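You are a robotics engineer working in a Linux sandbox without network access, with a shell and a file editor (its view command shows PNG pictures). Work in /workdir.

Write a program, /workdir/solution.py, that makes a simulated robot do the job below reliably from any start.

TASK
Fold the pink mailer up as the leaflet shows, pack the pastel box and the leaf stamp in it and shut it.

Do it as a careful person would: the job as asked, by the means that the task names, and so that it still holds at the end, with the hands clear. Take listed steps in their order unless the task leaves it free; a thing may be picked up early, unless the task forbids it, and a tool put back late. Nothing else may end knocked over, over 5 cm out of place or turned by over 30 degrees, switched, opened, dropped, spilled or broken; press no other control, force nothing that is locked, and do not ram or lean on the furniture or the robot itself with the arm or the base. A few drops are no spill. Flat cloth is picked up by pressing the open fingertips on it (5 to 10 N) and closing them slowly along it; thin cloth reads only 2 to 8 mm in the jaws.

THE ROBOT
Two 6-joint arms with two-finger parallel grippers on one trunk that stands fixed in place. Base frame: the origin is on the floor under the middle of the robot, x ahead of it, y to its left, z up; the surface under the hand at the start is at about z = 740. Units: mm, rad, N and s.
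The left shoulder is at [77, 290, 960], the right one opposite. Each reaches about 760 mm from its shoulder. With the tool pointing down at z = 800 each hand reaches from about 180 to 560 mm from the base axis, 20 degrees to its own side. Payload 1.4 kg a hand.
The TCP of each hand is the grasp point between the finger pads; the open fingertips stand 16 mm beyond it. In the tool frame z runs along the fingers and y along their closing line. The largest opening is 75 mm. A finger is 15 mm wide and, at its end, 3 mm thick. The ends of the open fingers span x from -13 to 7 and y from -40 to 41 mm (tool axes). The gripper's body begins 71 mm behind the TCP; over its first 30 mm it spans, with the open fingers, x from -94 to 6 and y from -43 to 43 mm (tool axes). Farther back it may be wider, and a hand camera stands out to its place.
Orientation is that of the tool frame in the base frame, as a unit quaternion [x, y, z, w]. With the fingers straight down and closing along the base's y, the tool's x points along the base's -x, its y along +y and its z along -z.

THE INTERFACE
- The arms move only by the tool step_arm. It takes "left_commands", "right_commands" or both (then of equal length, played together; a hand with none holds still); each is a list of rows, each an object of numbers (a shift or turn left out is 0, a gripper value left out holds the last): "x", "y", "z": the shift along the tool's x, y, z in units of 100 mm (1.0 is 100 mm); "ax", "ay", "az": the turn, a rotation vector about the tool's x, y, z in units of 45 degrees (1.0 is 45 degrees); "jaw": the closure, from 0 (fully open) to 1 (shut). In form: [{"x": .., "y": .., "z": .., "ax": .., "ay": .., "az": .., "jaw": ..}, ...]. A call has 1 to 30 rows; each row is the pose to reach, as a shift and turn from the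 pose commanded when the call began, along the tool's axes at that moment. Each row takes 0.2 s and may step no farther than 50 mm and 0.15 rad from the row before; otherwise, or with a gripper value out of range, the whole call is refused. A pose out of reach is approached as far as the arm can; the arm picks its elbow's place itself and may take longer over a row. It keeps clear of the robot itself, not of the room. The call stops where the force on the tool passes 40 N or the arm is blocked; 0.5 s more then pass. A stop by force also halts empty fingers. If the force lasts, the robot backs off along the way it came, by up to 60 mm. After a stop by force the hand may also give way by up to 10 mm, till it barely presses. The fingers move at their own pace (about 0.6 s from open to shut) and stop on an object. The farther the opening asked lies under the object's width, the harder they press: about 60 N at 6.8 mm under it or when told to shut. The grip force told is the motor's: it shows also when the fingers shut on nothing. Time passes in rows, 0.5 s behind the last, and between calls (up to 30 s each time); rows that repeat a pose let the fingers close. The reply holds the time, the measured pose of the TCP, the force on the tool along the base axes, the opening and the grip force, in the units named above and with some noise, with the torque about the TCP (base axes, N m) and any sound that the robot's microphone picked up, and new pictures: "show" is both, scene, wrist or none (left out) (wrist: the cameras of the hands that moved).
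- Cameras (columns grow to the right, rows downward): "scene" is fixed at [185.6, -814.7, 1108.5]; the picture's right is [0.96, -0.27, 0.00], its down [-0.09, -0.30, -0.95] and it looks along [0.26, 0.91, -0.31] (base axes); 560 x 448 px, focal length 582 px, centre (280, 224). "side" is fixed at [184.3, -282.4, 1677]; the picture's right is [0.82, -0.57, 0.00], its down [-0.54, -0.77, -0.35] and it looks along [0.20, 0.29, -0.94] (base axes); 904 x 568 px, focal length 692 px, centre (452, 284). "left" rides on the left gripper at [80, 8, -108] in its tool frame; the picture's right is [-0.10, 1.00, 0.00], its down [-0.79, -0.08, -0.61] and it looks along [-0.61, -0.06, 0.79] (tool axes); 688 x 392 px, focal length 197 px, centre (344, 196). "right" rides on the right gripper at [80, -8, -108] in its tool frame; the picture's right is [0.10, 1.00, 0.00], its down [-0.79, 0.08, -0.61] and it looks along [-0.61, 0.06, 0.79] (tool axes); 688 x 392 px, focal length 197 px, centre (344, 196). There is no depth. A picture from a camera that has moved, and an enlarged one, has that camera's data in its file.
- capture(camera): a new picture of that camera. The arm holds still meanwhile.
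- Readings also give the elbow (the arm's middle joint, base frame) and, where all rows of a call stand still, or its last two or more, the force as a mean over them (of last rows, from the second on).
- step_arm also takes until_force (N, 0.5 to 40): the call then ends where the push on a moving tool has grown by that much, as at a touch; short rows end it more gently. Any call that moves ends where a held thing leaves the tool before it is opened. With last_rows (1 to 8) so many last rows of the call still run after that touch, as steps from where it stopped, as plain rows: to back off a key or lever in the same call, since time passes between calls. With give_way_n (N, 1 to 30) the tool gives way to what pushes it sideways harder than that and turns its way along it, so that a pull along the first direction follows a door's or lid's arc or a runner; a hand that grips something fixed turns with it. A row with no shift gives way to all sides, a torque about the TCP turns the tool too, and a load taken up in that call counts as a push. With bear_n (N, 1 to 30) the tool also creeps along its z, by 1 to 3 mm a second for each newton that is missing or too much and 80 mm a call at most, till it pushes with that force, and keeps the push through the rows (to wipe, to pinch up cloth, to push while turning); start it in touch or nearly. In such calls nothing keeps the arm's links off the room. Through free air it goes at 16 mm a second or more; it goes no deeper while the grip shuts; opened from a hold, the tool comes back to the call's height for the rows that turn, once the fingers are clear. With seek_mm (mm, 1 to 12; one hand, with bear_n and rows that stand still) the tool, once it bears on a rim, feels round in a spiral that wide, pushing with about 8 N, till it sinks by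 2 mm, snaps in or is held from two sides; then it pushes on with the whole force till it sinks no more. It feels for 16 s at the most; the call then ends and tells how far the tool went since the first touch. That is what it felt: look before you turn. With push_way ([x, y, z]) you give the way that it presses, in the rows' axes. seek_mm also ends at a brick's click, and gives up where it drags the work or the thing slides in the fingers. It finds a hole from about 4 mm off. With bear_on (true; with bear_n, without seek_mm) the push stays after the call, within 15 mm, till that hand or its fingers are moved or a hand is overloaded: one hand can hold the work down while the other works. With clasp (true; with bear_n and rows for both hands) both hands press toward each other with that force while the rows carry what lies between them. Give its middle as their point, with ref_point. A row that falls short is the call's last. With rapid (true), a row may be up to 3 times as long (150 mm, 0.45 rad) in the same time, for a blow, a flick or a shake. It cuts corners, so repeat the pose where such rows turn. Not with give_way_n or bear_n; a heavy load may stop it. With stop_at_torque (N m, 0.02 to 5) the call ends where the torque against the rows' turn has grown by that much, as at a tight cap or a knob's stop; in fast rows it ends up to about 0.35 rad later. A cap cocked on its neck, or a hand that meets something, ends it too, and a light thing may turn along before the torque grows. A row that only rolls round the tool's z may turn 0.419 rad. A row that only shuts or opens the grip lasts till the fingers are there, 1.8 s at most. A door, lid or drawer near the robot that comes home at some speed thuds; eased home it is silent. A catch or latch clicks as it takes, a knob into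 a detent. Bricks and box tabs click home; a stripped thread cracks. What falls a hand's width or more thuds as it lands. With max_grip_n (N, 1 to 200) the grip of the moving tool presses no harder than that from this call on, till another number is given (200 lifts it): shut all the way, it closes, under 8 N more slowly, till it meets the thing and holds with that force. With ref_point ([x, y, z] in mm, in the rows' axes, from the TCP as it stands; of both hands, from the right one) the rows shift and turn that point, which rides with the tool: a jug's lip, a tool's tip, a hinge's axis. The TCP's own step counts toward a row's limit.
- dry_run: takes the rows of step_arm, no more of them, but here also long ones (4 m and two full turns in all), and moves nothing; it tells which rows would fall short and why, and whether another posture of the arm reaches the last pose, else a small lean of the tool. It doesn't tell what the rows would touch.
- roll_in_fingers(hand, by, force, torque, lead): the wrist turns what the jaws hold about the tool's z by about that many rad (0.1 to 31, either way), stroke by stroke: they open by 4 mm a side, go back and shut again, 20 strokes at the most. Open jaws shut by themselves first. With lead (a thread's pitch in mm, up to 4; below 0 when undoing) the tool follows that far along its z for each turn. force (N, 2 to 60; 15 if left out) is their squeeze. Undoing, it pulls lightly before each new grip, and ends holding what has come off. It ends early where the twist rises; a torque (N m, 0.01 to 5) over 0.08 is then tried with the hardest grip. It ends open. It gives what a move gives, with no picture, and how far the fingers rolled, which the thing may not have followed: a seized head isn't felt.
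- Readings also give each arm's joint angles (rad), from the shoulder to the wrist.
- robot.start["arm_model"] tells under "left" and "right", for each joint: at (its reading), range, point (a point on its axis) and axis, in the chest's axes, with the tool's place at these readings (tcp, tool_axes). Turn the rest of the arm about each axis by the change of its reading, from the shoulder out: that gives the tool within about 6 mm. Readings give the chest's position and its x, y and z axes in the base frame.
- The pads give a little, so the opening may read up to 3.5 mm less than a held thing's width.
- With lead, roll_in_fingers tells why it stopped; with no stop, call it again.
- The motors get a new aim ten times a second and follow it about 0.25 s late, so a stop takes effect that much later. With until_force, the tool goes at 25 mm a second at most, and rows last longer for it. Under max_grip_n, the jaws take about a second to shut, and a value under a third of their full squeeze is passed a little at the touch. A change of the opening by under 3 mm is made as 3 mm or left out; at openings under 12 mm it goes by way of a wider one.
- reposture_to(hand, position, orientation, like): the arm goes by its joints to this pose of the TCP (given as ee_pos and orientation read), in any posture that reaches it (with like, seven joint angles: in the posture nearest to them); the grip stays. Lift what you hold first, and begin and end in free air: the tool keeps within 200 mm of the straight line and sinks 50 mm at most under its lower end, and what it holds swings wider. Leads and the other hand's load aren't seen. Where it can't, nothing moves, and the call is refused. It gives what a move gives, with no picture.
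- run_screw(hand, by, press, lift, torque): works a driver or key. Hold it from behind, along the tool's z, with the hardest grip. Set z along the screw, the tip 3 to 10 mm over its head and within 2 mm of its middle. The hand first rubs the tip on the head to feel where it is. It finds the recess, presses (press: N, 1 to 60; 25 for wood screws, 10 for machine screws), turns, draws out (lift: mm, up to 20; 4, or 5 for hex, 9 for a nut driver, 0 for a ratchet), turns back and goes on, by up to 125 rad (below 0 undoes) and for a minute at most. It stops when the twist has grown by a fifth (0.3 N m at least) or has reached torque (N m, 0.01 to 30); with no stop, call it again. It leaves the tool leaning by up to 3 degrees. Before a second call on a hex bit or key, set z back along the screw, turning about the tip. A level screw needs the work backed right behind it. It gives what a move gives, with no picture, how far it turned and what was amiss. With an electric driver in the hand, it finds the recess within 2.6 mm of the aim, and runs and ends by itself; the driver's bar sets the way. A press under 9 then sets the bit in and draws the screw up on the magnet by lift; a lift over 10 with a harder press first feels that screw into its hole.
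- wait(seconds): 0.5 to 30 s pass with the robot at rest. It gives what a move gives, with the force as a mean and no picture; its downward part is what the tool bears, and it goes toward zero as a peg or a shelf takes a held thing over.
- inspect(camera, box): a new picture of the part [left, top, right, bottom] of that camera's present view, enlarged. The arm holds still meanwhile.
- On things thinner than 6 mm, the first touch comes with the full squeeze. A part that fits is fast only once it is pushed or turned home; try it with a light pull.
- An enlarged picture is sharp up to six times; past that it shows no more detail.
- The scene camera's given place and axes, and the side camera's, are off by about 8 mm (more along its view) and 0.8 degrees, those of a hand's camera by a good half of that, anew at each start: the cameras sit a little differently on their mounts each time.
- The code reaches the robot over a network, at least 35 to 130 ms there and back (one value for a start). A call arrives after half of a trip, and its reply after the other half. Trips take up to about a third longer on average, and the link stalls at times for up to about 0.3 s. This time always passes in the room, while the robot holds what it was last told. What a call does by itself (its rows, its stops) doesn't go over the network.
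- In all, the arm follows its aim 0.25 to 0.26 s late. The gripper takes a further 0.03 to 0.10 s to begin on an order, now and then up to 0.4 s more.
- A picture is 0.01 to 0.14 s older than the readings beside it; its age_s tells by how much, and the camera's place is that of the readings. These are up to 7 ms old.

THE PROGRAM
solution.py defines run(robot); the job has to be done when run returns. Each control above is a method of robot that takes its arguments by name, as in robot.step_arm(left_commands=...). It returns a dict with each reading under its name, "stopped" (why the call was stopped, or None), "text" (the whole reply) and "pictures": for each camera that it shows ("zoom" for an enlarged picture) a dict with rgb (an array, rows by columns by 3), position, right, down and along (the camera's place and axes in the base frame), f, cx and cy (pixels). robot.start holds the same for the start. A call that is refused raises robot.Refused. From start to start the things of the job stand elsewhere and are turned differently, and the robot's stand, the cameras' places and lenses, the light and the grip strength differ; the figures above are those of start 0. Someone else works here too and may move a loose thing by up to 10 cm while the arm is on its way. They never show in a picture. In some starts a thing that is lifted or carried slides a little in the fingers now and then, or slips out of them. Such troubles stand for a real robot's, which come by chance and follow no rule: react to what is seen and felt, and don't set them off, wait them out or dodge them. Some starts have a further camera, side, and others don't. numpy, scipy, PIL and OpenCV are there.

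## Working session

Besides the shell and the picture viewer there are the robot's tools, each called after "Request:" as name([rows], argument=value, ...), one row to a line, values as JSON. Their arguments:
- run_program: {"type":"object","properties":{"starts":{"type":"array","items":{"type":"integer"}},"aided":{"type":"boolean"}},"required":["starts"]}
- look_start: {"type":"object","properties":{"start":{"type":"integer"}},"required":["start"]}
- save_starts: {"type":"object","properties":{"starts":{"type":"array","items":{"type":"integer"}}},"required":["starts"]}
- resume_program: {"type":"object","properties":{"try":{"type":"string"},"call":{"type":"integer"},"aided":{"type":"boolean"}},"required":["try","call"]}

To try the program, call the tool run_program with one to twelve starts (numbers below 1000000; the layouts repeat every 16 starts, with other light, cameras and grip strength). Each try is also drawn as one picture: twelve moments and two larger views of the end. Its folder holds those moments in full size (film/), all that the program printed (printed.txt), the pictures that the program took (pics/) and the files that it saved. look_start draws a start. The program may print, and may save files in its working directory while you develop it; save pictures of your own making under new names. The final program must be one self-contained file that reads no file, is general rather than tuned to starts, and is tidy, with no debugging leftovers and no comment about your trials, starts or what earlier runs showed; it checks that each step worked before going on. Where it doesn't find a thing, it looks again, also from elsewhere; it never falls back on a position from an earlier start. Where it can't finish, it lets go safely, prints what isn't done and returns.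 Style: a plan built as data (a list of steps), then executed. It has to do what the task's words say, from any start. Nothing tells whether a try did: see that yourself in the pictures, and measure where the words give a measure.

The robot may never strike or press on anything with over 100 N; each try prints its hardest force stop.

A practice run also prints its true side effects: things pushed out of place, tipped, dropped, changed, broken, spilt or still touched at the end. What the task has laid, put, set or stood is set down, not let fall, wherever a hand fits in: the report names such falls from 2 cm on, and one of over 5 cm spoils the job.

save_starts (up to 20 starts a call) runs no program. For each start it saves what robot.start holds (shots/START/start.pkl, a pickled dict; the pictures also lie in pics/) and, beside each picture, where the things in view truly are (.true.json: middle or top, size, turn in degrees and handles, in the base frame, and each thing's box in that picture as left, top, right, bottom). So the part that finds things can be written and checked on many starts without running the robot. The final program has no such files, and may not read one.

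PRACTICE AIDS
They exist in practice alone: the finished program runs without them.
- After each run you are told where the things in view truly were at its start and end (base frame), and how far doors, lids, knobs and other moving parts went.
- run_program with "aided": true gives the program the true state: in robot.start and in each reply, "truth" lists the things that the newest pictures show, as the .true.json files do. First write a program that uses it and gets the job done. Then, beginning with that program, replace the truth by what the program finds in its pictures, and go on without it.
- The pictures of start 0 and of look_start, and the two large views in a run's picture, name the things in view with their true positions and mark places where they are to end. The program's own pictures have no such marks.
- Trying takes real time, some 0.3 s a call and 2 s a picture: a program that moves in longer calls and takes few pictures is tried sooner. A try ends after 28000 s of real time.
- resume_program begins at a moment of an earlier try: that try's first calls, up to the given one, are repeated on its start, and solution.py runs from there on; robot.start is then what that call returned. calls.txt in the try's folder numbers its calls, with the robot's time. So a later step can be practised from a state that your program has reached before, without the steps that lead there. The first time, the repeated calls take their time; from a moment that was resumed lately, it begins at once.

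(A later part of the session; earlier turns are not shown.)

```bash
cd /workdir && cat dev/a_geom.py dev/b_arm.py
```

```text
import math

import cv2
import numpy as np
from scipy.optimize import least_squares
from scipy.spatial.transform import Rotation

# ----------------------------------------------------------------------------------------------
# Geometry (mm; angles in degrees unless they are joint angles)
# ----------------------------------------------------------------------------------------------
DEG = math.pi / 180
TABLE = 740.0
DOWN = np.diag([-1.0, 1.0, -1.0])
SIDE = {"left": 1, "right": -1}
HAND = {1: "left", -1: "right"}


def vec(*values):
    return np.array(values, float)


def unit(v):
    return v / (np.linalg.norm(v, axis=-1, keepdims=True) + 1e-12)


def rot(v):
    """Rotation matrix of a rotation vector (rad)."""
    return cv2.Rodrigues(np.asarray(v, float))[0]


def rotvec(R):
    return Rotation.from_matrix(R).as_rotvec()


def rx(a):
    c, s = math.cos(a), math.sin(a)
    return np.array([[1, 0, 0], [0, c, -s], [0, s, c]])


def ry(a):
    c, s = math.cos(a), math.sin(a)
    return np.array([[c, 0, s], [0, 1, 0], [-s, 0, c]])


def rz(a):
    c, s = math.cos(a), math.sin(a)
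    return np.array([[c, -s, 0], [s, c, 0], [0, 0, 1]])


def attitude(roll=0.0, ahead=0.0, left=0.0):
    """Tool axes: fingers down, their flared side turned `roll` to the left of straight ahead,
    then tilted so that the tips point `ahead` degrees forward and `left` degrees to the left."""
    return rot(vec(left, -ahead, 0) * DEG) @ rz(roll * DEG) @ DOWN


class Trouble(Exception):
    """A step cannot be finished."""


# ----------------------------------------------------------------------------------------------
# Arms
# ----------------------------------------------------------------------------------------------
WRIST_TO_TCP = vec(44, 0, 166.8)
TCP_TO_TIP = vec(-1, 0, 16)
TIP_CORNER = vec(5.2, 0, 15.7)      # the corner of the shut fingers that their camera sees
JOINT_LOW = vec(-2.58, -1.53, 0.05, -1.535, 0.04, -2.055)
JOINT_HIGH = vec(3.0, 2.05, 3.05, 1.535, 3.1, 2.055)
PLAY = vec(0.2, 0.08, 0.08, 0.05, 0.1, 0.07) * DEG
FRICTION = vec(0.3, 0.95, 0.8, 0.55, 0.55, 0.5) * DEG
LENS = {"left": (vec(79.8, 7.8, -108.3), rot([-0.49557, -0.54752, 1.6019])),
        "right": (vec(79.8, -7.8, -108.3), rot([-0.53341, -0.48375, 1.41611]))}


def forward(side, q):
    """TCP pose at the joint angles q."""
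    turn, pitch = rz(-side * q[0]), ry(q[1] + q[2] + q[3])
    wrist = rx(-side * (q[4] - math.pi / 2)) @ rz(-side * q[5])
    p = (vec(20, 0, 0) + ry(q[1]) @ vec(0, 0, 264) + ry(q[1] + q[2]) @ vec(-60, 0, 245)
         + pitch @ (vec(0, 0, 73.5) + wrist @ WRIST_TO_TCP))
    return vec(60, 300 * side, 960) + turn @ p, turn @ pitch @ wrist


def inverse(side, p, R):
    """Joint angles of a TCP pose, or None beyond the arm's length."""
    w = p - R @ WRIST_TO_TCP - vec(60, 300 * side, 960)
    heading = math.atan2(w[1], w[0])
    M = rz(-heading) @ R
    pitch = math.atan2(M[0, 2], M[2, 2]) % (2 * math.pi)
    r, z = math.hypot(w[0], w[1]) - 20 - 73.5 * math.sin(pitch), w[2] - 73.5 * math.cos(pitch)
    fore = math.hypot(60, 245)
    c = (r * r + z * z - 264 ** 2 - fore ** 2) / (2 * 264 * fore)
    if abs(c) > 1:
        return None
    bend = math.acos(c)
    shoulder = math.atan2(r, z) - math.atan2(fore * math.sin(bend), 264 + fore * c)
    elbow = bend + math.atan2(60, 245)
    return vec(-side * heading, shoulder, elbow, pitch - shoulder - elbow,
               math.pi / 2 + side * math.asin(np.clip(M[1, 2], -1, 1)),
               -side * math.atan2(M[1, 0], M[1, 1]))


def tip_depth(R, opening=0.0):
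    """How far the lowest point of the fingertips lies under their middle."""
    return 5.0 * abs(R[2, 0]) + (1.5 + opening / 2) * abs(R[2, 1]) + 1 - abs(R[2, 2])


def sag(q):
    """How much gravity loads each joint, as a share of the shoulder's full load."""
    upper, fore, hand = math.sin(q[1]), math.sin(q[1] + q[2] - 0.24), math.sin(q[1] + q[2] + q[3])
    return vec(0, 0.8 * upper + 0.45 * fore + 0.12 * hand, 0.45 * fore + 0.12 * hand, 0.24 * hand, 0, 0)


class Arm:
    """One arm. Poses are those of the middle of the fingertips, as they truly stand.

    `errors` holds what the readings leave out: joint offsets (6), the shift (3) and tilt (2) of
    the arm's foot, the shift (3) and turn (3) of the camera on its mount, and the joints' sag."""

    SPREAD = np.r_[[3.0] * 6, 8, 8, 4, 0.4, 0.4, [4.0] * 3, [0.5] * 3, 0.6]

    def __init__(self, name):
        self.name, self.side = name, SIDE[name]
        self.errors = np.zeros(18)
        self.friction = FRICTION.copy()
        self.droop = np.zeros(6)
        self.way = np.zeros(6)       # the way each joint last moved, -1 to 1
        self.trim = np.zeros(6)      # extra joint command found by settling
        self.q = self.sent = self.goal = self.wanted = None
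        self.opening = 75.0

    def foot(self, errors):
        tilt = rot(vec(errors[9], errors[10], 0) * DEG)
        base = vec(60, 300 * self.side, 919)
        return base - tilt @ base + errors[6:9], tilt

    def tip_at(self, q, way, errors):
        p, R = forward(self.side, q + (errors[:6] + errors[17] * sag(q)) * DEG - PLAY * way)
        shift, tilt = self.foot(errors)
        return shift + tilt @ (p + R @ TCP_TO_TIP), tilt @ R

    def lens_at(self, q, way, errors):
        p, R = self.tip_at(q, way, errors)
        place, axes = LENS[self.name]
        return p + R @ (place - TCP_TO_TIP + errors[11:14]), R @ rot(errors[14:17] * DEG) @ axes

    def tip(self):
        return self.tip_at(self.q, self.way, self.errors)

    def joints_for(self, p, R):
        shift, tilt = self.foot(self.errors)
        q = inverse(self.side, tilt.T @ (p - R @ TCP_TO_TIP - shift), tilt.T @ R)
        if q is None:
            return None
        q = q - self.errors[:6] * DEG
        return q - self.errors[17] * sag(q) * DEG

    def room(self, p, R):
        """How far (rad) a pose is from the nearest joint limit or from a stretched elbow."""
        q = self.joints_for(p, R)
        return -1.0 if q is None else min((q - JOINT_LOW).min(), (JOINT_HIGH - q).min(), q[2] - 0.4)

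    def read(self, reply):
        q = np.delete(np.array(reply[self.name + "_joint angles"], float), 2)
        self.q, self.width = q, reply[self.name + "_gripper_width"]
        self.force = np.array(reply[self.name + "_ft_force"], float)

    def command(self, p, R):
        """The TCP pose to send for a fingertip pose: it leads each joint by its friction."""
        q = self.joints_for(p, R)
        if q is None or self.room(p, R) < -0.1:
            raise Trouble(f"the {self.name} hand cannot reach {np.round(p)}")
        step = (q - self.wanted) / (0.12 * DEG)
        way = np.clip(self.way + step, -1, 1)
        self.trim *= np.exp(-np.abs(step) / 30) * (np.abs(way - self.way) < 0.5)
        self.way, self.wanted, self.goal = way, q, (p, R)
        return self.lead()

    def lead(self):
        q = self.wanted + self.way * (self.friction + PLAY) + self.droop + self.trim
        return forward(self.side, np.clip(q, JOINT_LOW, JOINT_HIGH))

    def lag(self):
        return self.wanted + self.way * PLAY - self.q

    def learn_friction(self, ways, lags):
        """Correct the lead from how far the joints lagged after moves in free air."""
        for j in range(6):
            A = np.c_[ways[:, j], np.ones(len(ways))]
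            more, bias = np.linalg.solve(A.T @ A + np.eye(2), A.T @ lags[:, j])
            self.friction[j] += more
            self.droop[j] += bias

    def recentre(self):
        """After new errors: the same joint angles now mean another pose."""
        self.goal = self.tip_at(self.wanted, np.zeros(6), self.errors)


class Rig:
    """Both arms and the cameras."""

    def __init__(self, robot):
        self.robot = robot
        self.arms = {name: Arm(name) for name in SIDE}
        self.heard = ""
        self.take(robot.start)
        for arm in self.arms.values():
            arm.goal = arm.tip()

    def call(self, control, **arguments):
        return getattr(self.robot, control)(**arguments)

    def take(self, reply):
        self.reply = reply
        self.heard += str(reply.get("sound") or "")
        for arm in self.arms.values():
            arm.read(reply)
        return reply

    def anchor(self, name, pose=None):
        """Go to a pose by its joints, which also makes the commanded pose known."""
        arm = self.arms[name]
        arm.goal = pose or arm.tip()
        arm.wanted = arm.joints_for(*arm.goal)
        arm.way, arm.trim = np.zeros(6), np.zeros(6)
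        arm.sent = p, R = arm.lead()
        self.take(self.call("reposture_to", hand=name, position=p.tolist(),
                            orientation=Rotation.from_matrix(R).as_quat().tolist(),
                            like=np.insert(arm.wanted, 2, 0.0).tolist()))

    def move(self, paths, speed=30.0, hold=0, **options):
        """Run each hand through its list of (place, axes, opening); None keeps a value.
        `speed` is in mm a row. Hands with several waypoints pass them together."""
        paths = {n: p if isinstance(p, list) else [p] for n, p in paths.items()}
        now = {n: self.arms[n].goal + (self.arms[n].opening,) for n in paths}
        rows = {n: [] for n in paths}
        legs = max(len(p) for p in paths.values())
        for leg in range(legs):
            then = {n: tuple(old if new is None else new
                             for old, new in zip(now[n], p[min(leg, len(p) - 1)]))
                    for n, p in paths.items()}
            turns = {n: rotvec(now[n][1].T @ then[n][1]) for n in paths}
            count = max(max(np.linalg.norm(then[n][0] - now[n][0]) / speed,
                            np.linalg.norm(turns[n]) / min(0.1, speed * 0.012)) for n in paths)
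            count = max(1, math.ceil(count))
            shares = list(np.arange(1, count + 1) / count)
            if leg == legs - 1 and speed > 12:
                shares[-1:] = [1 - 0.45 / count, 1 - 0.15 / count, 1.0]
            for n in paths:
                for t in shares:
                    pose = self.arms[n].command(now[n][0] + t * (then[n][0] - now[n][0]),
                                                now[n][1] @ rot(t * turns[n]))
                    rows[n].append(pose + (now[n][2] + t * (then[n][2] - now[n][2]),))
            now = then
        for n in paths:
            rows[n] += rows[n][-1:] * hold
            self.arms[n].opening = now[n][2]
        return self.play(rows, **options)

    def play(self, rows, **options):
        """Send commanded TCP poses, halving steps that are too long for one row."""
        k, last = 0, {n: self.arms[n].sent for n in rows}
        while k < len(next(iter(rows.values()))):
            turns = {n: rotvec(last[n][1].T @ rows[n][k][1]) for n in rows}
            if any(np.linalg.norm(rows[n][k][0] - last[n][0]) > 48
                   or np.linalg.norm(turns[n]) > 0.145 for n in rows):
                for n in rows:
                    rows[n].insert(k, ((last[n][0] + rows[n][k][0]) / 2,
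                                       last[n][1] @ rot(turns[n] / 2), rows[n][k][2]))
            else:
                last, k = {n: rows[n][k] for n in rows}, k + 1
        size = math.ceil(k / math.ceil(k / 30))
        for first in range(0, k, size):
            commands = {}
            for n in rows:
                (p0, R0), part = self.arms[n].sent, rows[n][first:first + size]
                commands[n + "_commands"] = [
                    dict(zip(("x", "y", "z", "ax", "ay", "az", "jaw"),
                             map(float, (*(R0.T @ (p - p0) / 100), *(rotvec(R0.T @ R) / (45 * DEG)),
                                         np.clip(1 - opening / 75, 0, 1)))))
                    for p, R, opening in part]
                self.arms[n].sent = part[-1][:2]
            if self.take(self.call("step_arm", **commands, **options))["stopped"]:
                for n in rows:
                    self.arms[n].goal = self.arms[n].tip()
                    self.arms[n].sent = forward(self.arms[n].side, self.arms[n].q)
                    self.arms[n].wanted = self.arms[n].q.copy()
                raise Trouble(self.reply["stopped"])
        return self.reply

    def miss(self, name):
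        arm = self.arms[name]
        return arm.tip()[0] - arm.goal[0]

    def settle(self, *names, within=0.8):
        """In free air, take out what is left between the wanted and the measured joint angles."""
        for _ in range(4):
            late = [self.arms[n] for n in names if np.linalg.norm(self.miss(n)) > within]
            if not late:
                return
            for arm in late:
                lag = arm.lag()
                off = np.abs(lag) > 0.07 * DEG
                back = off & (lag * arm.way < 0)
                arm.trim = np.where(back, -np.sign(lag) * 0.15 * arm.friction,
                                    arm.trim + off * np.clip(lag, -DEG, DEG))
                arm.way = np.where(back, np.sign(lag), arm.way)
            self.play({arm.name: [arm.lead() + (arm.opening,)] for arm in late})
```

```bash
cd /workdir && cat dev/c_pic.py dev/d_flat.py
```

```text
# ----------------------------------------------------------------------------------------------
# Pictures
# ----------------------------------------------------------------------------------------------
PINK, GREEN = vec(0.35, 0.0), vec(-0.13, -0.21)     # log(R/G), log(B/G) in neutral light


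def sample(image, xy):
    return cv2.remap(image, xy[..., 0].astype(np.float32), xy[..., 1].astype(np.float32),
                     cv2.INTER_LINEAR, borderMode=cv2.BORDER_CONSTANT, borderValue=0)


def chroma(rgb):
    logs = np.log(rgb + 4)
    return logs[..., [0, 2]] - logs[..., 1:2]


def colour_cast(rgb):
    """The shift of chroma that best explains a picture as pink card on the green top."""
    smooth = cv2.GaussianBlur(rgb.astype(np.float32), (0, 0), 1.2)
    ab = chroma(smooth)[(smooth.max(-1) > 50) & (smooth.max(-1) < 245)]
    counts = np.histogram2d(ab[:, 0], ab[:, 1], 200, [[-1, 1], [-1, 1]])[0].astype(np.float32)
    counts = cv2.GaussianBlur(counts, (0, 0), 1.5)
    shifts = np.stack(np.meshgrid(np.arange(-0.2, 0.3, 0.005), np.arange(-0.2, 0.2, 0.005)), -1)
    score = np.prod([sample(counts, (shifts + c)[..., ::-1] * 100 + 99.5) + 1
                     for c in (PINK, GREEN)], axis=0)
    return shifts.reshape(-1, 2)[score.argmax()]


class Picture:
    """A picture with its camera's pose, and masks of what is pink card and green top."""

    def __init__(self, data, cast, camera):
        self.camera, self.rgb = camera, data["rgb"]
        self.p = np.array(data["position"], float)
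        U, _, V = np.linalg.svd(np.array([data["right"], data["down"], data["along"]], float).T)
        self.R, self.f, self.c = U @ V, data["f"], vec(data["cx"], data["cy"]) - 0.5
        self.smooth = cv2.GaussianBlur(self.rgb.astype(np.float32), (0, 0), 0.7)
        self.smooth *= np.exp(-vec(cast[0], 0, cast[1])).astype(np.float32)
        self.ab, self.light = chroma(self.smooth), self.smooth.max(-1)
        a, b = self.ab[..., 0], self.ab[..., 1]
        self.pink = (a > 0.2) & (a < 0.8) & (np.abs(b) < 0.14) & (self.light > 35)
        self.green = (a < -0.02) & (a > -0.3) & (b < -0.09) & (b > -0.35) & (self.light > 20)

    def project(self, X, p=None, R=None):
        Y = (X - (self.p if p is None else p)) @ (self.R if R is None else R)
        return self.c + self.f * Y[..., :2] / np.maximum(Y[..., 2:], 1)

    def on_plane(self, xy, z):
        rays = np.concatenate([(xy - self.c) / self.f, np.ones(xy.shape[:-1] + (1,))], -1) @ self.R.T
        return self.p + rays * ((z - self.p[2]) / rays[..., 2:])

    def from_above(self, image, corner, size, step, z):
        """`image` laid on the plane at height z: rows go along x and columns along y."""
        x, y = np.meshgrid(corner[0] + step * np.arange(size[0]),
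                           corner[1] + step * np.arange(size[1]), indexing="ij")
        X = np.stack([x, y, np.full_like(x, z, float)], -1)
        xy = np.where(((X - self.p) @ self.R[:, 2] > 5)[..., None], self.project(X), -9)
        return sample(image.astype(np.float32), np.clip(xy, -9, 3000))

    def rims(self, xy, normal, reach):
        """Along each normal, the offset (px) of the nearest step from pink out to green."""
        t = np.arange(-reach - 3, reach + 3.01, 0.5)
        line = np.clip(xy[:, None] + normal[:, None] * t[None, :, None], -9, 3000)
        pink, green = (sample(m.astype(np.float32), line) > 0.5 for m in (self.pink, self.green))
        red = sample(self.smooth[..., 0] - 1.05 * self.smooth[..., 1], line)
        slope, t = red[:, 5:-7] - red[:, 7:-5], t[6:-6]
        score = slope * (pink[:, :-12] & green[:, 12:]) * (1 - 0.5 * np.abs(t) / (reach + 1))
        return peak(score, slope, t)


def peak(score, curve, t):
    """Per row: where (in t) the score is highest, refined on the curve, and whether it is > 0."""
    i, k = np.arange(len(score)), score.argmax(1)
    before, after = curve[i, np.maximum(k - 1, 0)], curve[i, np.minimum(k + 1, len(t) - 1)]
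    bend = np.minimum(before - 2 * curve[i, k] + after, -1e-6)
    return t[k] + (t[1] - t[0]) * np.clip(0.5 * (before - after) / bend, -1, 1), score[i, k] > 0


def along_edges(outline, step=4.0, spare=1.5):
    """Points along a closed outline, with the direction of their edge."""
    points, ways = [], []
    for a, b in zip(outline, np.roll(outline, -1, 0)):
        length = np.linalg.norm(b - a)
        if length > 2 * spare + 1:
            n = max(1, int(length / step))
            for t in (np.arange(n) + 0.5) / n:
                points.append(a + (b - a) * (spare + t * (length - 2 * spare)) / length)
                ways.append((b - a) / length)
    return np.array(points), np.array(ways)


# ----------------------------------------------------------------------------------------------
# The flat blank: finding it, and calibrating the cameras and the arms on its outline
# ----------------------------------------------------------------------------------------------
# The mailer's frame: origin on the table under the middle of its floor, u to the lid, v to the left.
CARD = 3.0
HALF_OUTLINE = [
    (-101.7, 0), (-103.2, 5.5), (-107.2, 9.5), (-112.5, 11), (-112.5, 85.6), (-110.7, 85.6),
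    (-109, 108), (-95, 133), (-58, 133), (-54.8, 130), (-54.8, 92), (-53, 92), (-53, 150.3),
    (-49, 150.3), (-46, 215.7), (-9.5, 215.7), (-8, 218.5), (8, 218.5), (9.5, 215.7), (46, 215.7),
    (49, 150.3), (53, 150.3), (53, 92), (54.8, 92), (54.8, 130), (58, 133), (95, 133), (109, 108),
    (110.7, 85.6), (112.7, 85.6), (112.7, 78), (115, 78), (116.5, 88), (122, 100), (131, 110),
    (143, 120), (157.5, 129.5), (188, 129.5), (206, 78), (212.7, 78), (212.7, 73), (245, 73),
    (253.5, 71.3), (260.7, 66.5), (265.5, 59.4), (267.2, 51)]
OUTLINE = np.array(HALF_OUTLINE + [(u, -v) for u, v in HALF_OUTLINE[:0:-1]])
RIM, RIM_WAY = along_edges(OUTLINE)
MAP_CORNER, MAP_STEP, MAP_SIZE = (-100, -700), 4.0, (300, 350)


def find_blank(pictures, near=None):
    """Rough pose (x, y, turn) of the flat blank, and the share of it that was seen to fit."""
    votes = sum(p.from_above(p.pink * 1.0 - p.green, MAP_CORNER, MAP_SIZE, MAP_STEP, TABLE + CARD)
                for p in pictures).clip(-1, 1)
    best = (-1, None)
    for turn in np.arange(-90, 91, 3) if near is None else near[2] + np.arange(-12, 13, 2):
        shape = np.zeros((151, 151), np.float32)
        corners = OUTLINE @ rz(turn * DEG)[:2, :2].T / MAP_STEP + 75
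        cv2.fillPoly(shape, [np.int32(np.round(corners[:, ::-1]))], 1)
        ring = cv2.dilate(shape, np.ones((11, 11))) - shape
        score = cv2.filter2D(votes, -1, shape - ring, borderType=cv2.BORDER_CONSTANT)
        score /= shape.sum() + ring.sum()
        i, j = np.unravel_index(score.argmax(), score.shape)
        if score[i, j] > best[0]:
            best = score[i, j], vec(MAP_CORNER[0] + i * MAP_STEP, MAP_CORNER[1] + j * MAP_STEP, turn)
    return best[1], best[0]


def fit_camera(picture, pose, reaches=(25, 15, 8, 5, 3, 3)):
    """The camera pose that lays the outline of the flat blank (at `pose`) on the picture.
    Returns place, axes, the weight matrix of the fit and the number of points that agree."""
    turn = rz(pose[2] * DEG)
    X = np.c_[RIM, np.zeros(len(RIM))] @ turn.T + vec(pose[0], pose[1], 0)
    way = np.c_[RIM_WAY, np.zeros(len(RIM))] @ turn.T
    out = np.cross([0, 0, 1], way)
    p, R = picture.p, picture.R
    for reach in reaches:
        X[:, 2] = TABLE + np.where(((p - X) * out).sum(1) > 0, 0.3, CARD - 0.3)
        xy = picture.project(X, p, R)
        normal = unit(picture.project(X + way, p, R) - xy) @ [[0, -1], [1, 0]]
        normal *= np.sign(((picture.project(X + out, p, R) - xy) * normal).sum(1))[:, None]
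        offset, seen = picture.rims(xy, normal, reach)
        seen &= (X - p) @ R[:, 2] > 20
        if seen.sum() < 30:
            return p, R, np.zeros((6, 6)), 0
        found = (xy + normal * offset[:, None])[seen]

        def gaps(d):
            return ((picture.project(X[seen], p + d[:3], rot(d[3:] * DEG) @ R) - found)
                    * normal[seen]).sum(1)

        for _ in range(4):
            r = gaps(np.zeros(6))
            J = np.array([gaps(0.01 * e) - r for e in np.eye(6)]).T / 0.01
            weight = 1 / (1 + (r / max(0.5, reach / 4)) ** 2)
            H = J.T @ (J * weight[:, None])
            d = -np.linalg.solve(H + 0.01 * np.eye(6), J.T @ (weight * r))
            p, R = p + d[:3], rot(d[3:] * DEG) @ R
    return p, R, H, int((np.abs(r) < 1).sum())


def placed(pose):
    """Origin and axes of the mailer's frame at a pose (x, y, turn)."""
    return vec(pose[0], pose[1], TABLE), rz(pose[2] * DEG)


def camera_on_blank(picture, near):
    """The camera's place and axes in the frame of the flat blank, or None."""
    pose, share = find_blank([picture], near)
    if share < 0.2:
        return None
    p, R, weights, agree = fit_camera(picture, pose)
    if agree < 90 or np.linalg.eigvalsh(weights)[0] < (0.1 if picture.camera in SIDE else 0):
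        return None
    origin, axes = placed(pose)
    return axes.T @ (p - origin), axes.T @ R


def fingertip_ray(picture, name):
    """The direction (camera axes) of the shut fingers' tip, from an enlarged picture of it over
    the card; None if it isn't clear."""
    axes = LENS[name][1]
    red = cv2.GaussianBlur(picture.smooth[..., 0] - picture.smooth[..., 1], (0, 0), 1.2)
    card, finger = cv2.dilate(red, np.ones((17, 17))), cv2.erode(red, np.ones((17, 17)))
    dark = (red < 15) | ((finger < 15) & (red < (card + finger) / 2))
    dark = cv2.morphologyEx((dark & ~picture.green).astype(np.uint8), cv2.MORPH_OPEN, np.ones((7, 7)))
    count, labels, stats, _ = cv2.connectedComponentsWithStats(dark)
    if count < 2:
        return None
    y, x = np.nonzero(labels == 1 + stats[1:, cv2.CC_STAT_AREA].argmax())
    rays = np.c_[(np.c_[x, y] - picture.c) / picture.f, np.ones(len(x))] @ axes.T
    outward, across = (rays[:, :2] / rays[:, 2:]).T
    cap = across[outward > outward.max() - 0.012]
    if not 0.02 < np.ptp(cap) < 0.06:
        return None
    return unit(axes.T @ vec(outward.max(), cap.mean(), 1))


def fit_arms(arms, pose, views, rays, touches):
    """Both arms' errors and the blank's pose, from views (hand, joints, way, camera place, axes),
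    fingertip rays by hand, and touches on the card (hand, joints, way).
    Returns the pose and each view's misfit at the fingertips (mm)."""
    def errors(x, name):
        return x[3:].reshape(2, -1)[0 if name == "left" else 1]

    def view_gaps(x):
        origin, axes = placed(x[:3])
        rows = []
        for name, q, way, p, R in views:
            place, lens = LENS[name]
            p0, R0 = arms[name].lens_at(q, way, errors(x, name))
            at_tip = origin + axes @ p - p0 + (axes @ R - R0) @ lens.T @ (TCP_TO_TIP - place)
            rows.append(np.r_[at_tip / 0.5, rotvec(axes @ R @ R0.T) / (0.12 * DEG)])
        return np.array(rows)

    def gaps(x):
        rows = [view_gaps(x).ravel(), x[3:] / np.tile(Arm.SPREAD, 2)]
        for name, ray in rays.items():
            e, (place, lens) = errors(x, name), LENS[name]
            rows.append(np.cross(rot(e[14:17] * DEG) @ lens @ ray, TIP_CORNER - place - e[11:14]) / 0.2)
        for name, q, way in touches:
            p, R = arms[name].tip_at(q, way, errors(x, name))
            rows.append([(p[2] - tip_depth(R) - TABLE - CARD) / 0.15])
        return np.concatenate(rows)

    x = least_squares(gaps, np.r_[pose, arms["left"].errors, arms["right"].errors], max_nfev=8).x
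    x = least_squares(gaps, x, loss="soft_l1", f_scale=2.0, max_nfev=15).x
    for name, arm in arms.items():
        arm.errors = errors(x, name)
    return x[:3], 0.5 * np.linalg.norm(view_gaps(x)[:, :3], axis=1)
```

```bash
cd /workdir && cat dev/h_job.py dev/z_dev.py build.py tools/show.py
```

```text
# ----------------------------------------------------------------------------------------------
# The job
# ----------------------------------------------------------------------------------------------
# Looks at the flat blank for the left hand (mirrored for the right one):
# fingertips ahead of, beside and above the blank's middle; roll, tilt ahead, tilt inwards.
SURVEY = [(60, 90, 150, 0, 0, 0), (20, 30, 110, -45, 20, 10), (-10, -10, 130, -90, 5, 25),
          (-20, 60, 70, -100, -10, 5), (30, 20, 120, -125, 15, 10), (90, 30, 80, -20, 25, 30),
          (100, 90, 140, 35, 15, 10), (60, 130, 70, 10, -10, 20), (0, 70, 190, -60, 0, 30)]


class Job:
    def __init__(self, robot):
        self.rig = Rig(robot)
        self.arms = self.rig.arms
        self.casts = {name: colour_cast(data["rgb"]) for name, data in robot.start["pictures"].items()}
        self.scene = robot.start["pictures"]["scene"]
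        self.scene = Picture(self.scene, self.casts["scene"], "scene")
        self.pose = None

    # ---- looking ------------------------------------------------------------------------------
    def picture(self, camera, around=None, radius=0.0):
        """A new picture with its camera's calibrated pose, enlarged around a point if given."""
        if around is None:
            data = self.rig.call("capture", camera=camera)["pictures"][camera]
        else:
            x, y = self.scene.project(around)
            r = radius * self.scene.f / np.linalg.norm(around - self.scene.p)
            rows, columns = self.scene.rgb.shape[:2]
            box = np.clip([x - r, y - 0.8 * r, x + r, y + 0.8 * r], 0, [columns, rows] * 2)
            data = self.rig.call("inspect", camera=camera, box=[int(v) for v in box])["pictures"]["zoom"]
        picture = Picture(data, self.casts[camera], camera)
        if camera in self.arms:
            arm = self.arms[camera]
            place, axes = LENS[camera]
            arm.q = inverse(arm.side, picture.p - picture.R @ axes.T @ place, picture.R @ axes.T)
            picture.p, picture.R = arm.lens_at(arm.q, arm.way, arm.errors)
        else:
            picture.p, picture.R = self.scene.p, self.scene.R
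        return picture

    def rest_pose(self, name):
        side = SIDE[name]
        return vec(290, side * 330, 1000), attitude(-side * 30, 15), 0.0

    def rest(self, *names):
        self.rig.move({n: self.rest_pose(n) for n in names or SIDE}, speed=40)

    def calibrate(self):
        for name in SIDE:
            self.rig.anchor(name)
        self.rest()
        pose, share = find_blank([self.picture("scene")])
        views = []
        for name, side in SIDE.items():
            arm, lags = self.arms[name], []
            for ahead, beside, above, roll, forth, inwards in SURVEY:
                R = attitude(side * roll, forth, -side * inwards)
                p = vec(max(pose[0] + ahead, 300), pose[1] + side * beside, TABLE + above)
                while arm.room(p, R) < 0.08:
                    p += 0.1 * (vec(330, side * 170, p[2]) - p)
                    R = R @ rot(0.05 * rotvec(R.T @ attitude(-side * 40, 10, -side * 10)))
                self.rig.move({name: (p, R, 0.0)}, speed=40)
                picture = self.picture(name)
                seen = camera_on_blank(picture, pose)
                lags.append((arm.way.copy(), arm.lag()))
                if seen:
                    views.append((name, arm.q, arm.way.copy(), *seen))
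            arm.learn_friction(*map(np.array, zip(*lags)))
            self.note("friction", arm.friction / DEG * 10, arm.droop / DEG * 10)
            self.rest(name)
        self.pose, misfit = fit_arms(self.arms, pose, views, {}, [])
        self.note("pose", self.pose, misfit, *[a.errors for a in self.arms.values()])
        picture = self.picture("scene", vec(self.pose[0] + 50, self.pose[1], TABLE), 290)
        on_blank = camera_on_blank(picture, pose)
        rays, touches = {}, []
        for name, side in SIDE.items():
            arm = self.arms[name]
            arm.recentre()
            R = attitude(-side * 45, 8, -side * 8)
            spot = max((self.at(u, v, 0) for u in (-30, 0, 30) for v in (0, side * 40, side * 110)),
                       key=lambda p: min(arm.room(p, R), 0.3) - 0.001 * np.linalg.norm(p - self.at(0, 0, 0)))
            self.rig.move({name: [(spot + vec(0, 0, 90), R, 0.0), (spot + vec(0, 0, 25), R, 0.0)]})
            data = self.rig.call("inspect", camera=name, box=[290, 150, 400, 215])["pictures"]["zoom"]
            ray = fingertip_ray(Picture(data, self.casts[name], name), name)
            if ray is not None:
                rays[name] = ray
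            self.rig.move({name: (spot + vec(0, 0, -9), R, 0.0)}, speed=6)
            seen = camera_on_blank(self.picture(name), self.pose)
            self.note("touch", name, ray, arm.tip()[0] - spot, seen is not None)
            touches.append((name, arm.q, arm.way.copy()))
            if seen:
                views.append((name, arm.q, arm.way.copy(), *seen))
            self.rig.move({name: [(spot + vec(0, 0, 90), R, 0.0), self.rest_pose(name)]}, speed=40)
        self.pose, misfit = fit_arms(self.arms, self.pose, views, rays, touches)
        self.note("pose", self.pose, misfit, *[a.errors for a in self.arms.values()])
        origin, axes = placed(self.pose)
        self.scene.p, self.scene.R = origin + axes @ on_blank[0], axes @ on_blank[1]
        for arm in self.arms.values():
            arm.recentre()

    def note(self, *words):
        pass

    def at(self, u, v, z):
        origin, axes = placed(self.pose)
        return origin + axes @ vec(u, v, z)

    def turned(self, roll=0.0, ahead=0.0, left=0.0):
        return rz(self.pose[2] * DEG) @ attitude(roll, ahead, left)


# ======== development harness ========
import pickle, time, os, traceback
from PIL import Image
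np.set_printoptions(precision=1, suppress=True, linewidth=220)
LOG = open("log.txt", "w")
def log(*w):
    print(*[round(x, 2) if isinstance(x, float) else x for x in w], file=LOG, flush=True)
Job.note = lambda self, *w: log(f"[{self.rig.n}]", *w)
def _call(self, control, **a):
    self.n += 1
    return getattr(self.robot, control)(**a)
Rig.n = 0
Rig.call = _call
def save(job, tag):
    r, job.rig.robot = job.rig.robot, None
    rep, job.rig.reply = job.rig.reply, None
    d = dict(job.__dict__); d['rig'] = dict(job.rig.__dict__); d['arms'] = {n: dict(a.__dict__) for n, a in job.arms.items()}
    d['rig'].pop('arms'); d['scene'] = {k: v for k, v in job.scene.__dict__.items() if k in ('p', 'R', 'f', 'c', 'rgb', 'camera')}
    pickle.dump(d, open(f"st_{tag}_{job.rig.n}.pkl", "wb"))
    job.rig.robot, job.rig.reply = r, rep
def load(robot, blob):
    import base64, zlib
    d = pickle.loads(zlib.decompress(base64.b64decode(blob)))
    job = Job.__new__(Job); job.__dict__.update(d)
    job.rig = Rig.__new__(Rig); job.rig.__dict__.update(d['rig']); job.rig.robot = robot
    job.arms = job.rig.arms = {n: Arm(n) for n in SIDE}
    for n in SIDE: job.arms[n].__dict__.update(d['arms'][n])
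    job.scene = Picture.__new__(Picture); job.scene.__dict__.update(d['scene'])
    return job
SHORT = {'front wall': 'F', 'back wall': 'B', 'lid': 'L', 'tuck flap': 'T', 'front ear': 'fe', 'back ear': 'be', 'outer wall': 'o', 'wall top': 't', 'inner wall': 'i', 'lid wing': 'w'}
def truth_line(r):
    out = []
    for t in r.get('truth') or []:
        n = t['name'].replace('pink mailer ', '')
        if 'now' in t:
            s = n[0] if n.startswith(('left', 'right')) else ''
            out.append(f"{s}{SHORT[n.replace('left ', '').replace('right ', '')]}={t['now']:.0f}")
        elif n == 'pink mailer': out.insert(0, f"M{t['centre']} {t['yaw'] + 90:.0f} tilt{t['tilt']}")
    return ' '.join(out[:1] + sorted(out[1:]))
def local(job, name):
    o, a = placed(job.pose); return a.T @ (job.arms[name].tip()[0] - o)
def snap(job, tag, cam='scene', at=(0, 0, 40), half=150):
    """Enlarged picture of a fixed camera (or a hand's picture), saved under a tag, and the truth logged."""
    if cam in SIDE:
        r = job.rig.call('capture', camera=cam); im = r['pictures'][cam]['rgb']
    else:
        P = job.fixed[cam]; d = job.at(*at) - P['position']; z = d @ P['along']
        x = P['cx'] + P['f'] * (d @ P['right']) / z; y = P['cy'] + P['f'] * (d @ P['down']) / z; q = half * P['f'] / z; H, W = P['shape']
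        r = job.rig.call('inspect', camera=cam, box=[int(max(0, x - q)), int(max(0, y - q * H / W)), int(min(W, x + q)), int(min(H, y + q * H / W))]); im = r['pictures']['zoom']['rgb']
    Image.fromarray(im).save(f"s{job.rig.n:03d}_{tag}.jpg", quality=92)
    job.note(tag, truth_line(r), '| L', local(job, 'left'), 'R', local(job, 'right'))
def run(robot):
    if RESUME: job = load(robot, RESUME)
    else:
        job = Job(robot)
        job.fixed = {c: {**{k: np.array(v) for k, v in p.items() if k != 'rgb'}, 'shape': p['rgb'].shape[:2]} for c, p in robot.start['pictures'].items() if c not in SIDE}
    try: experiment(job)
    except Exception: log(traceback.format_exc()); print(traceback.format_exc()[-400:])
#!/usr/bin/env python3
"""build.py experiment.py [state.pkl]"""
import sys,glob,base64,zlib
src=''.join(open(f).read() for f in sorted(glob.glob('dev/[a-y]_*.py')))
blob=repr(base64.b64encode(zlib.compress(open(sys.argv[2],'rb').read())).decode()) if len(sys.argv)>2 else 'None'
open('solution.py','w').write(src+open('dev/z_dev.py').read()+open(sys.argv[1]).read()+f'\nRESUME={blob}\n')
compile(open('solution.py').read(),'s','exec')
import sys,glob,os
sys.path.append('tools'); from mont import mont
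# show.py [cols] [width] [pattern] [rundir]
cols=int(sys.argv[1]) if len(sys.argv)>1 else 4; w=int(sys.argv[2]) if len(sys.argv)>2 else 400
pat=sys.argv[3] if len(sys.argv)>3 else 's*.jpg'
d=sys.argv[4] if len(sys.argv)>4 else max(glob.glob('runs/*'),key=lambda x:int(os.path.basename(x).split('_')[0]))
F=sorted(f for p in pat.split(',') for f in glob.glob(d+'/'+p))
mont(F,'v/a.png',cols,w,[os.path.basename(f) for f in F]); print(d,len(F))
```

```bash
cd /workdir && cat ex/3.py && cat runs/009_start3/log.txt && ls runs/009_start3 && ls start0/pics && cat shots/3/pics/*scene*.true.json | head -150
```

```text
def experiment(job):
    job.calibrate(); save(job,'cal')
    g=job.rig; at=job.at; T=job.turned
    g.move({'left':[(at(25,5,80),T(-60,-5,-35),0),(at(25,5,6),None,None)]}); g.settle('left')
    g.move({'left':(at(25,5,-25),None,None)},speed=8)
    save(job,'hold')
    def arc(a,r): return vec(-51.6-r*math.cos(a*DEG),-25,r*math.sin(a*DEG))
    for tag,R,op,push in(('t10',T(90,10,0),0,10),('t20',T(90,20,0),0,16),('t35',T(90,35,0),0,14),('x15',T(0,15,15),0,14)):
        off=vec(-6 if tag[0]=='x' else -2.5,0,tip_depth(R))
        P=lambda a,r,dz=0: at(*(arc(a,r)+off+vec(0,0,dz)))
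        g.move({'right':[(P(0,68,60),R,0),(P(0,68,5),R,0)]}); g.settle('right')
        g.move({'right':[(P(0,66,-3),R,0),(P(0,61-push,-2),R,0)]},speed=3); job.note(local(job,'right'))
        g.move({'right':(P(5,61-push),R,0)},speed=2); snap(job,tag+'a5','right')
        g.move({'right':(P(20,61-push),R,0)},speed=3); snap(job,tag+'a20','right')
        g.move({'right':(P(15,75),R,0)},speed=10)
[22] friction [ 2.1 10.   5.6  6.3  5.9  3.8] [ 0.7 -0.6 -1.3  0.1 -0.1  0.8]
[41] friction [2.6 7.9 6.1 6.7 4.9 5. ] [-0.4 -0.9 -0.3 -0.9  0.4  0.6]
[42] pose [373.1 -63.3  -4.5] [0.5 0.4 1.1 1.2 0.5 0.4 0.2 0.2 0.4 0.8 0.4 1.6 0.7 0.4 0.5 0.8 0.7 1. ] [-0.6 -1.2  1.  -0.  -1.2 -1.   0.4  0.5 -5.9  0.3 -0.2 -6.8  4.3 -3.3 -0.2  0.6 -0.1  0.4] [-0.1 -0.6  0.8 -0.6 -0.3  2.3 -0.4 -0.5 -6.3 -0.1 -0.7  1.9  0.2  0.3 -0.3  0.4  0.   0.4]
[47] touch left [-0.  -0.1  1. ] [-1.1 -0.1  1. ] True
[52] touch right [ 0.  -0.1  1. ] [0.8 0.8 0.5] True
[53] pose [372.8 -63.2  -4.5] [0.6 0.9 0.7 1.8 1.  0.9 0.4 1.  1.  1.4 0.6 1.1 1.5 0.6 1.3 0.8 1.4 1.6 0.7 0.7] [-0.5 -1.5  1.5 -0.5 -1.3 -0.7  0.5  1.5 -1.2  0.4  0.  -6.7  5.2 -0.5 -0.2  0.6  0.1  0.4] [ 0.  -0.8  1.3 -1.1 -0.4  2.8 -0.5 -1.5 -1.3 -0.2 -0.6  1.8 -1.1  3.3 -0.3  0.5 -0.3  0.3]
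[65] [-118.3  -25.2   -0.3]
[67] t10a5 M[378.0, -68.0, 741.0] -4 tilt0 B=0 F=0 L=-0 lbe=0 lfe=0 lo=0 lt=-0 lw=0 rbe=0 rfe=0 ro=0 rt=-0 | L [27.5  3.5  5.5] R [-109.4  -26.5    4.1]
[69] t10a20 M[378.0, -68.0, 741.0] -4 tilt0 B=0 F=0 L=-0 lbe=0 lfe=0 lo=0 lt=-0 lw=0 rbe=0 rfe=0 ro=0 rt=-0 | L [28.1  3.1  6. ] R [-105.8  -22.1   15.6]
[76] [-119.9  -27.5   -0.1]
[78] t20a5 M[378.0, -68.0, 741.0] -4 tilt0 B=0 F=-0 L=-0 lbe=0 lfe=0 lo=0 lt=-0 lw=0 rbe=0 rfe=0 ro=0 rt=-0 | L [28.3  3.4  5.5] R [-105.9  -28.9    3.2]
[80] t20a20 M[378.0, -68.0, 741.0] -4 tilt0 B=0 F=-0 L=-0 lbe=0 lfe=0 lo=0 lt=-0 lw=0 rbe=0 rfe=0 ro=0 rt=-0 | L [28.7  3.2  5.7] R [-100.   -23.2   14. ]
[87] [-89.7  -1.5  77.8]
[89] t35a5 M[378.0, -69.0, 741.0] -5 tilt0 B=0 F=0 L=-0 lbe=0 lfe=0 lo=0 lt=-0 lw=0 rbe=0 rfe=0 ro=0 rt=-0 | L [28.   3.1  5. ] R [-88.5   3.   95.5]
[91] t35a20 M[378.0, -69.0, 741.0] -5 tilt0 B=0 F=0 L=-0 lbe=0 lfe=0 lo=0 lt=-0 lw=0 rbe=0 rfe=0 ro=0 rt=-0 | L [28.6  2.7  5.5] R [-87.6   0.7 107.7]
[98] [-121.5   38.9  125.7]
[100] x15a5 M[378.0, -69.0, 741.0] -5 tilt0 B=0 F=0 L=-0 lbe=0 lfe=0 lo=0 lt=-0 lw=0 rbe=0 rfe=0 ro=0 rt=-0 | L [28.5  2.6  5.5] R [-121.6   38.6  124.8]
[102] x15a20 M[378.0, -69.0, 741.0] -5 tilt0 B=0 F=0 L=-0 lbe=0 lfe=0 lo=0 lt=-0 lw=0 rbe=0 rfe=0 ro=0 rt=-0 | L [28.5  2.6  5.5] R [-121.5   38.9  125. ]
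calls.txt
film
film.png
log.txt
pics
printed.txt
s067_t10a5.jpg
s069_t10a20.jpg
s078_t20a5.jpg
s080_t20a20.jpg
s089_t35a5.jpg
s091_t35a20.jpg
s100_x15a5.jpg
s102_x15a20.jpg
solution.py
st_cal_53.pkl
st_hold_59.pkl
000_left.json
000_left.png
000_right.json
000_right.png
000_scene.json
000_scene.png
000_side.json
000_side.png
{"time_s": 0.0, "things": [{"name": "pink mailer", "centre": [375.0, -65.0, 741.0], "size": [176.0, 103.0, 3.0], "yaw": -95.0, "tilt": 0, "foot_top_z": [740.0, 743.0], "box": [246, 228, 355, 292]}, {"name": "pastel box", "centre": [371.0, 290.0, 749.0], "size": [96.0, 52.0, 18.0], "yaw": -29.0, "tilt": 0, "foot_top_z": [740.0, 758.0], "box": [132, 351, 205, 427]}, {"name": "pink mailer inside", "top": [379.0, -66.0, 743.0], "size": [132.0, 76.0], "yaw": -95.0}, {"name": "leaf stamp", "centre": [412.0, -328.0, 749.0], "size": [62.0, 44.0, 18.0], "yaw": -77.0, "tilt": 0, "foot_top_z": [740.0, 758.0], "box": [331, 181, 359, 203]}, {"name": "pink mailer right wall top", "centre": [363.0, -218.0, 741.0], "moves": "turns", "axis": [-1.0, 0.08, 0.0], "pivot": [363.0, -214.0, 741.0], "now": -0.0, "shut_open": [90.0, 0.0], "box": [322, 215, 370, 229]}, {"name": "pink mailer right outer wall", "centre": [365.0, -184.0, 741.0], "moves": "turns", "axis": [-1.0, 0.08, 0.0], "pivot": [368.0, -153.0, 741.0], "now": -0.0, "shut_open": [90.0, 0.0], "box": [304, 215, 371, 244]}, {"name": "pink mailer right inner wall", "centre": [360.0, -251.0, 741.0], "handles": [[358.0, -273.0, 741.0]], "moves": "turns", "axis": [-1.0, 0.08, 0.0], "pivot": [362.0, -221.0, 741.0], "now": -0.0, "shut_open": [90.0, 0.0], "box": [324, 204, 383, 229]}, {"name": "pink mailer right front ear", "centre": [286.0, -166.0, 741.0], "handles": [[288.0, -183.0, 741.0]], "moves": "turns", "axis": [-1.0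, 0.08, 0.0], "pivot": [286.0, -144.0, 741.0], "now": -0.0, "shut_open": [90.0, 0.0], "box": [356, 234, 384, 253]}, {"name": "pink mailer left front ear", "centre": [303.0, 48.0, 741.0], "handles": [[308.0, 65.0, 741.0]], "moves": "turns", "axis": [1.0, -0.08, 0.0], "pivot": [299.0, 26.0, 741.0], "now": -0.0, "shut_open": [90.0, 0.0], "box": [288, 291, 336, 317]}, {"name": "pink mailer left inner wall", "centre": [389.0, 120.0, 741.0], "handles": [[391.0, 142.0, 741.0]], "moves": "turns", "axis": [1.0, -0.08, 0.0], "pivot": [387.0, 90.0, 741.0], "now": -0.0, "shut_open": [90.0, 0.0], "box": [195, 292, 274, 335]}, {"name": "pink mailer left wall top", "centre": [387.0, 87.0, 741.0], "moves": "turns", "axis": [1.0, -0.08, 0.0], "pivot": [386.0, 83.0, 741.0], "now": -0.0, "shut_open": [90.0, 0.0], "box": [220, 290, 276, 314]}, {"name": "pink mailer left outer wall", "centre": [384.0, 53.0, 741.0], "moves": "turns", "axis": [1.0, -0.08, 0.0], "pivot": [382.0, 23.0, 741.0], "now": -0.0, "shut_open": [90.0, 0.0], "box": [220, 271, 301, 313]}, {"name": "pink mailer right back ear", "centre": [447.0, -179.0, 741.0], "handles": [[441.0, -195.0, 741.0]], "moves": "turns", "axis": [-1.0, 0.08, 0.0], "pivot": [451.0, -157.0, 741.0], "now": 0.0, "shut_open": [90.0, 0.0], "box": [276, 213, 313, 228]}, {"name": "pink mailer front wall", "centre": [293.0, -59.0, 741.0], "moves": "turns", "axis": [0.08, 1.0, 0.0], "pivot": [323.0, -61.0, 741.0], "now": 0.0, "shut_open": [90.0, 0.0], "box": [302, 244, 382, 305]}, {"name": "pink mailer left back ear", "centre": [463.0, 35.0, 741.0], "handles": [[461.0, 53.0, 741.0]], "moves": "turns", "axis": [1.0, -0.08, 0.0], "pivot": [464.0, 13.0, 741.0], "now": 0.0, "shut_open": [90.0, 0.0], "box": [207, 260, 245, 284]}, {"name": "pink mailer back wall",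 "centre": [457.0, -72.0, 741.0], "moves": "turns", "axis": [-0.08, -1.0, 0.0], "pivot": [426.0, -69.0, 741.0], "now": -0.0, "shut_open": [90.0, 0.0], "box": [216, 220, 302, 271]}]}
```

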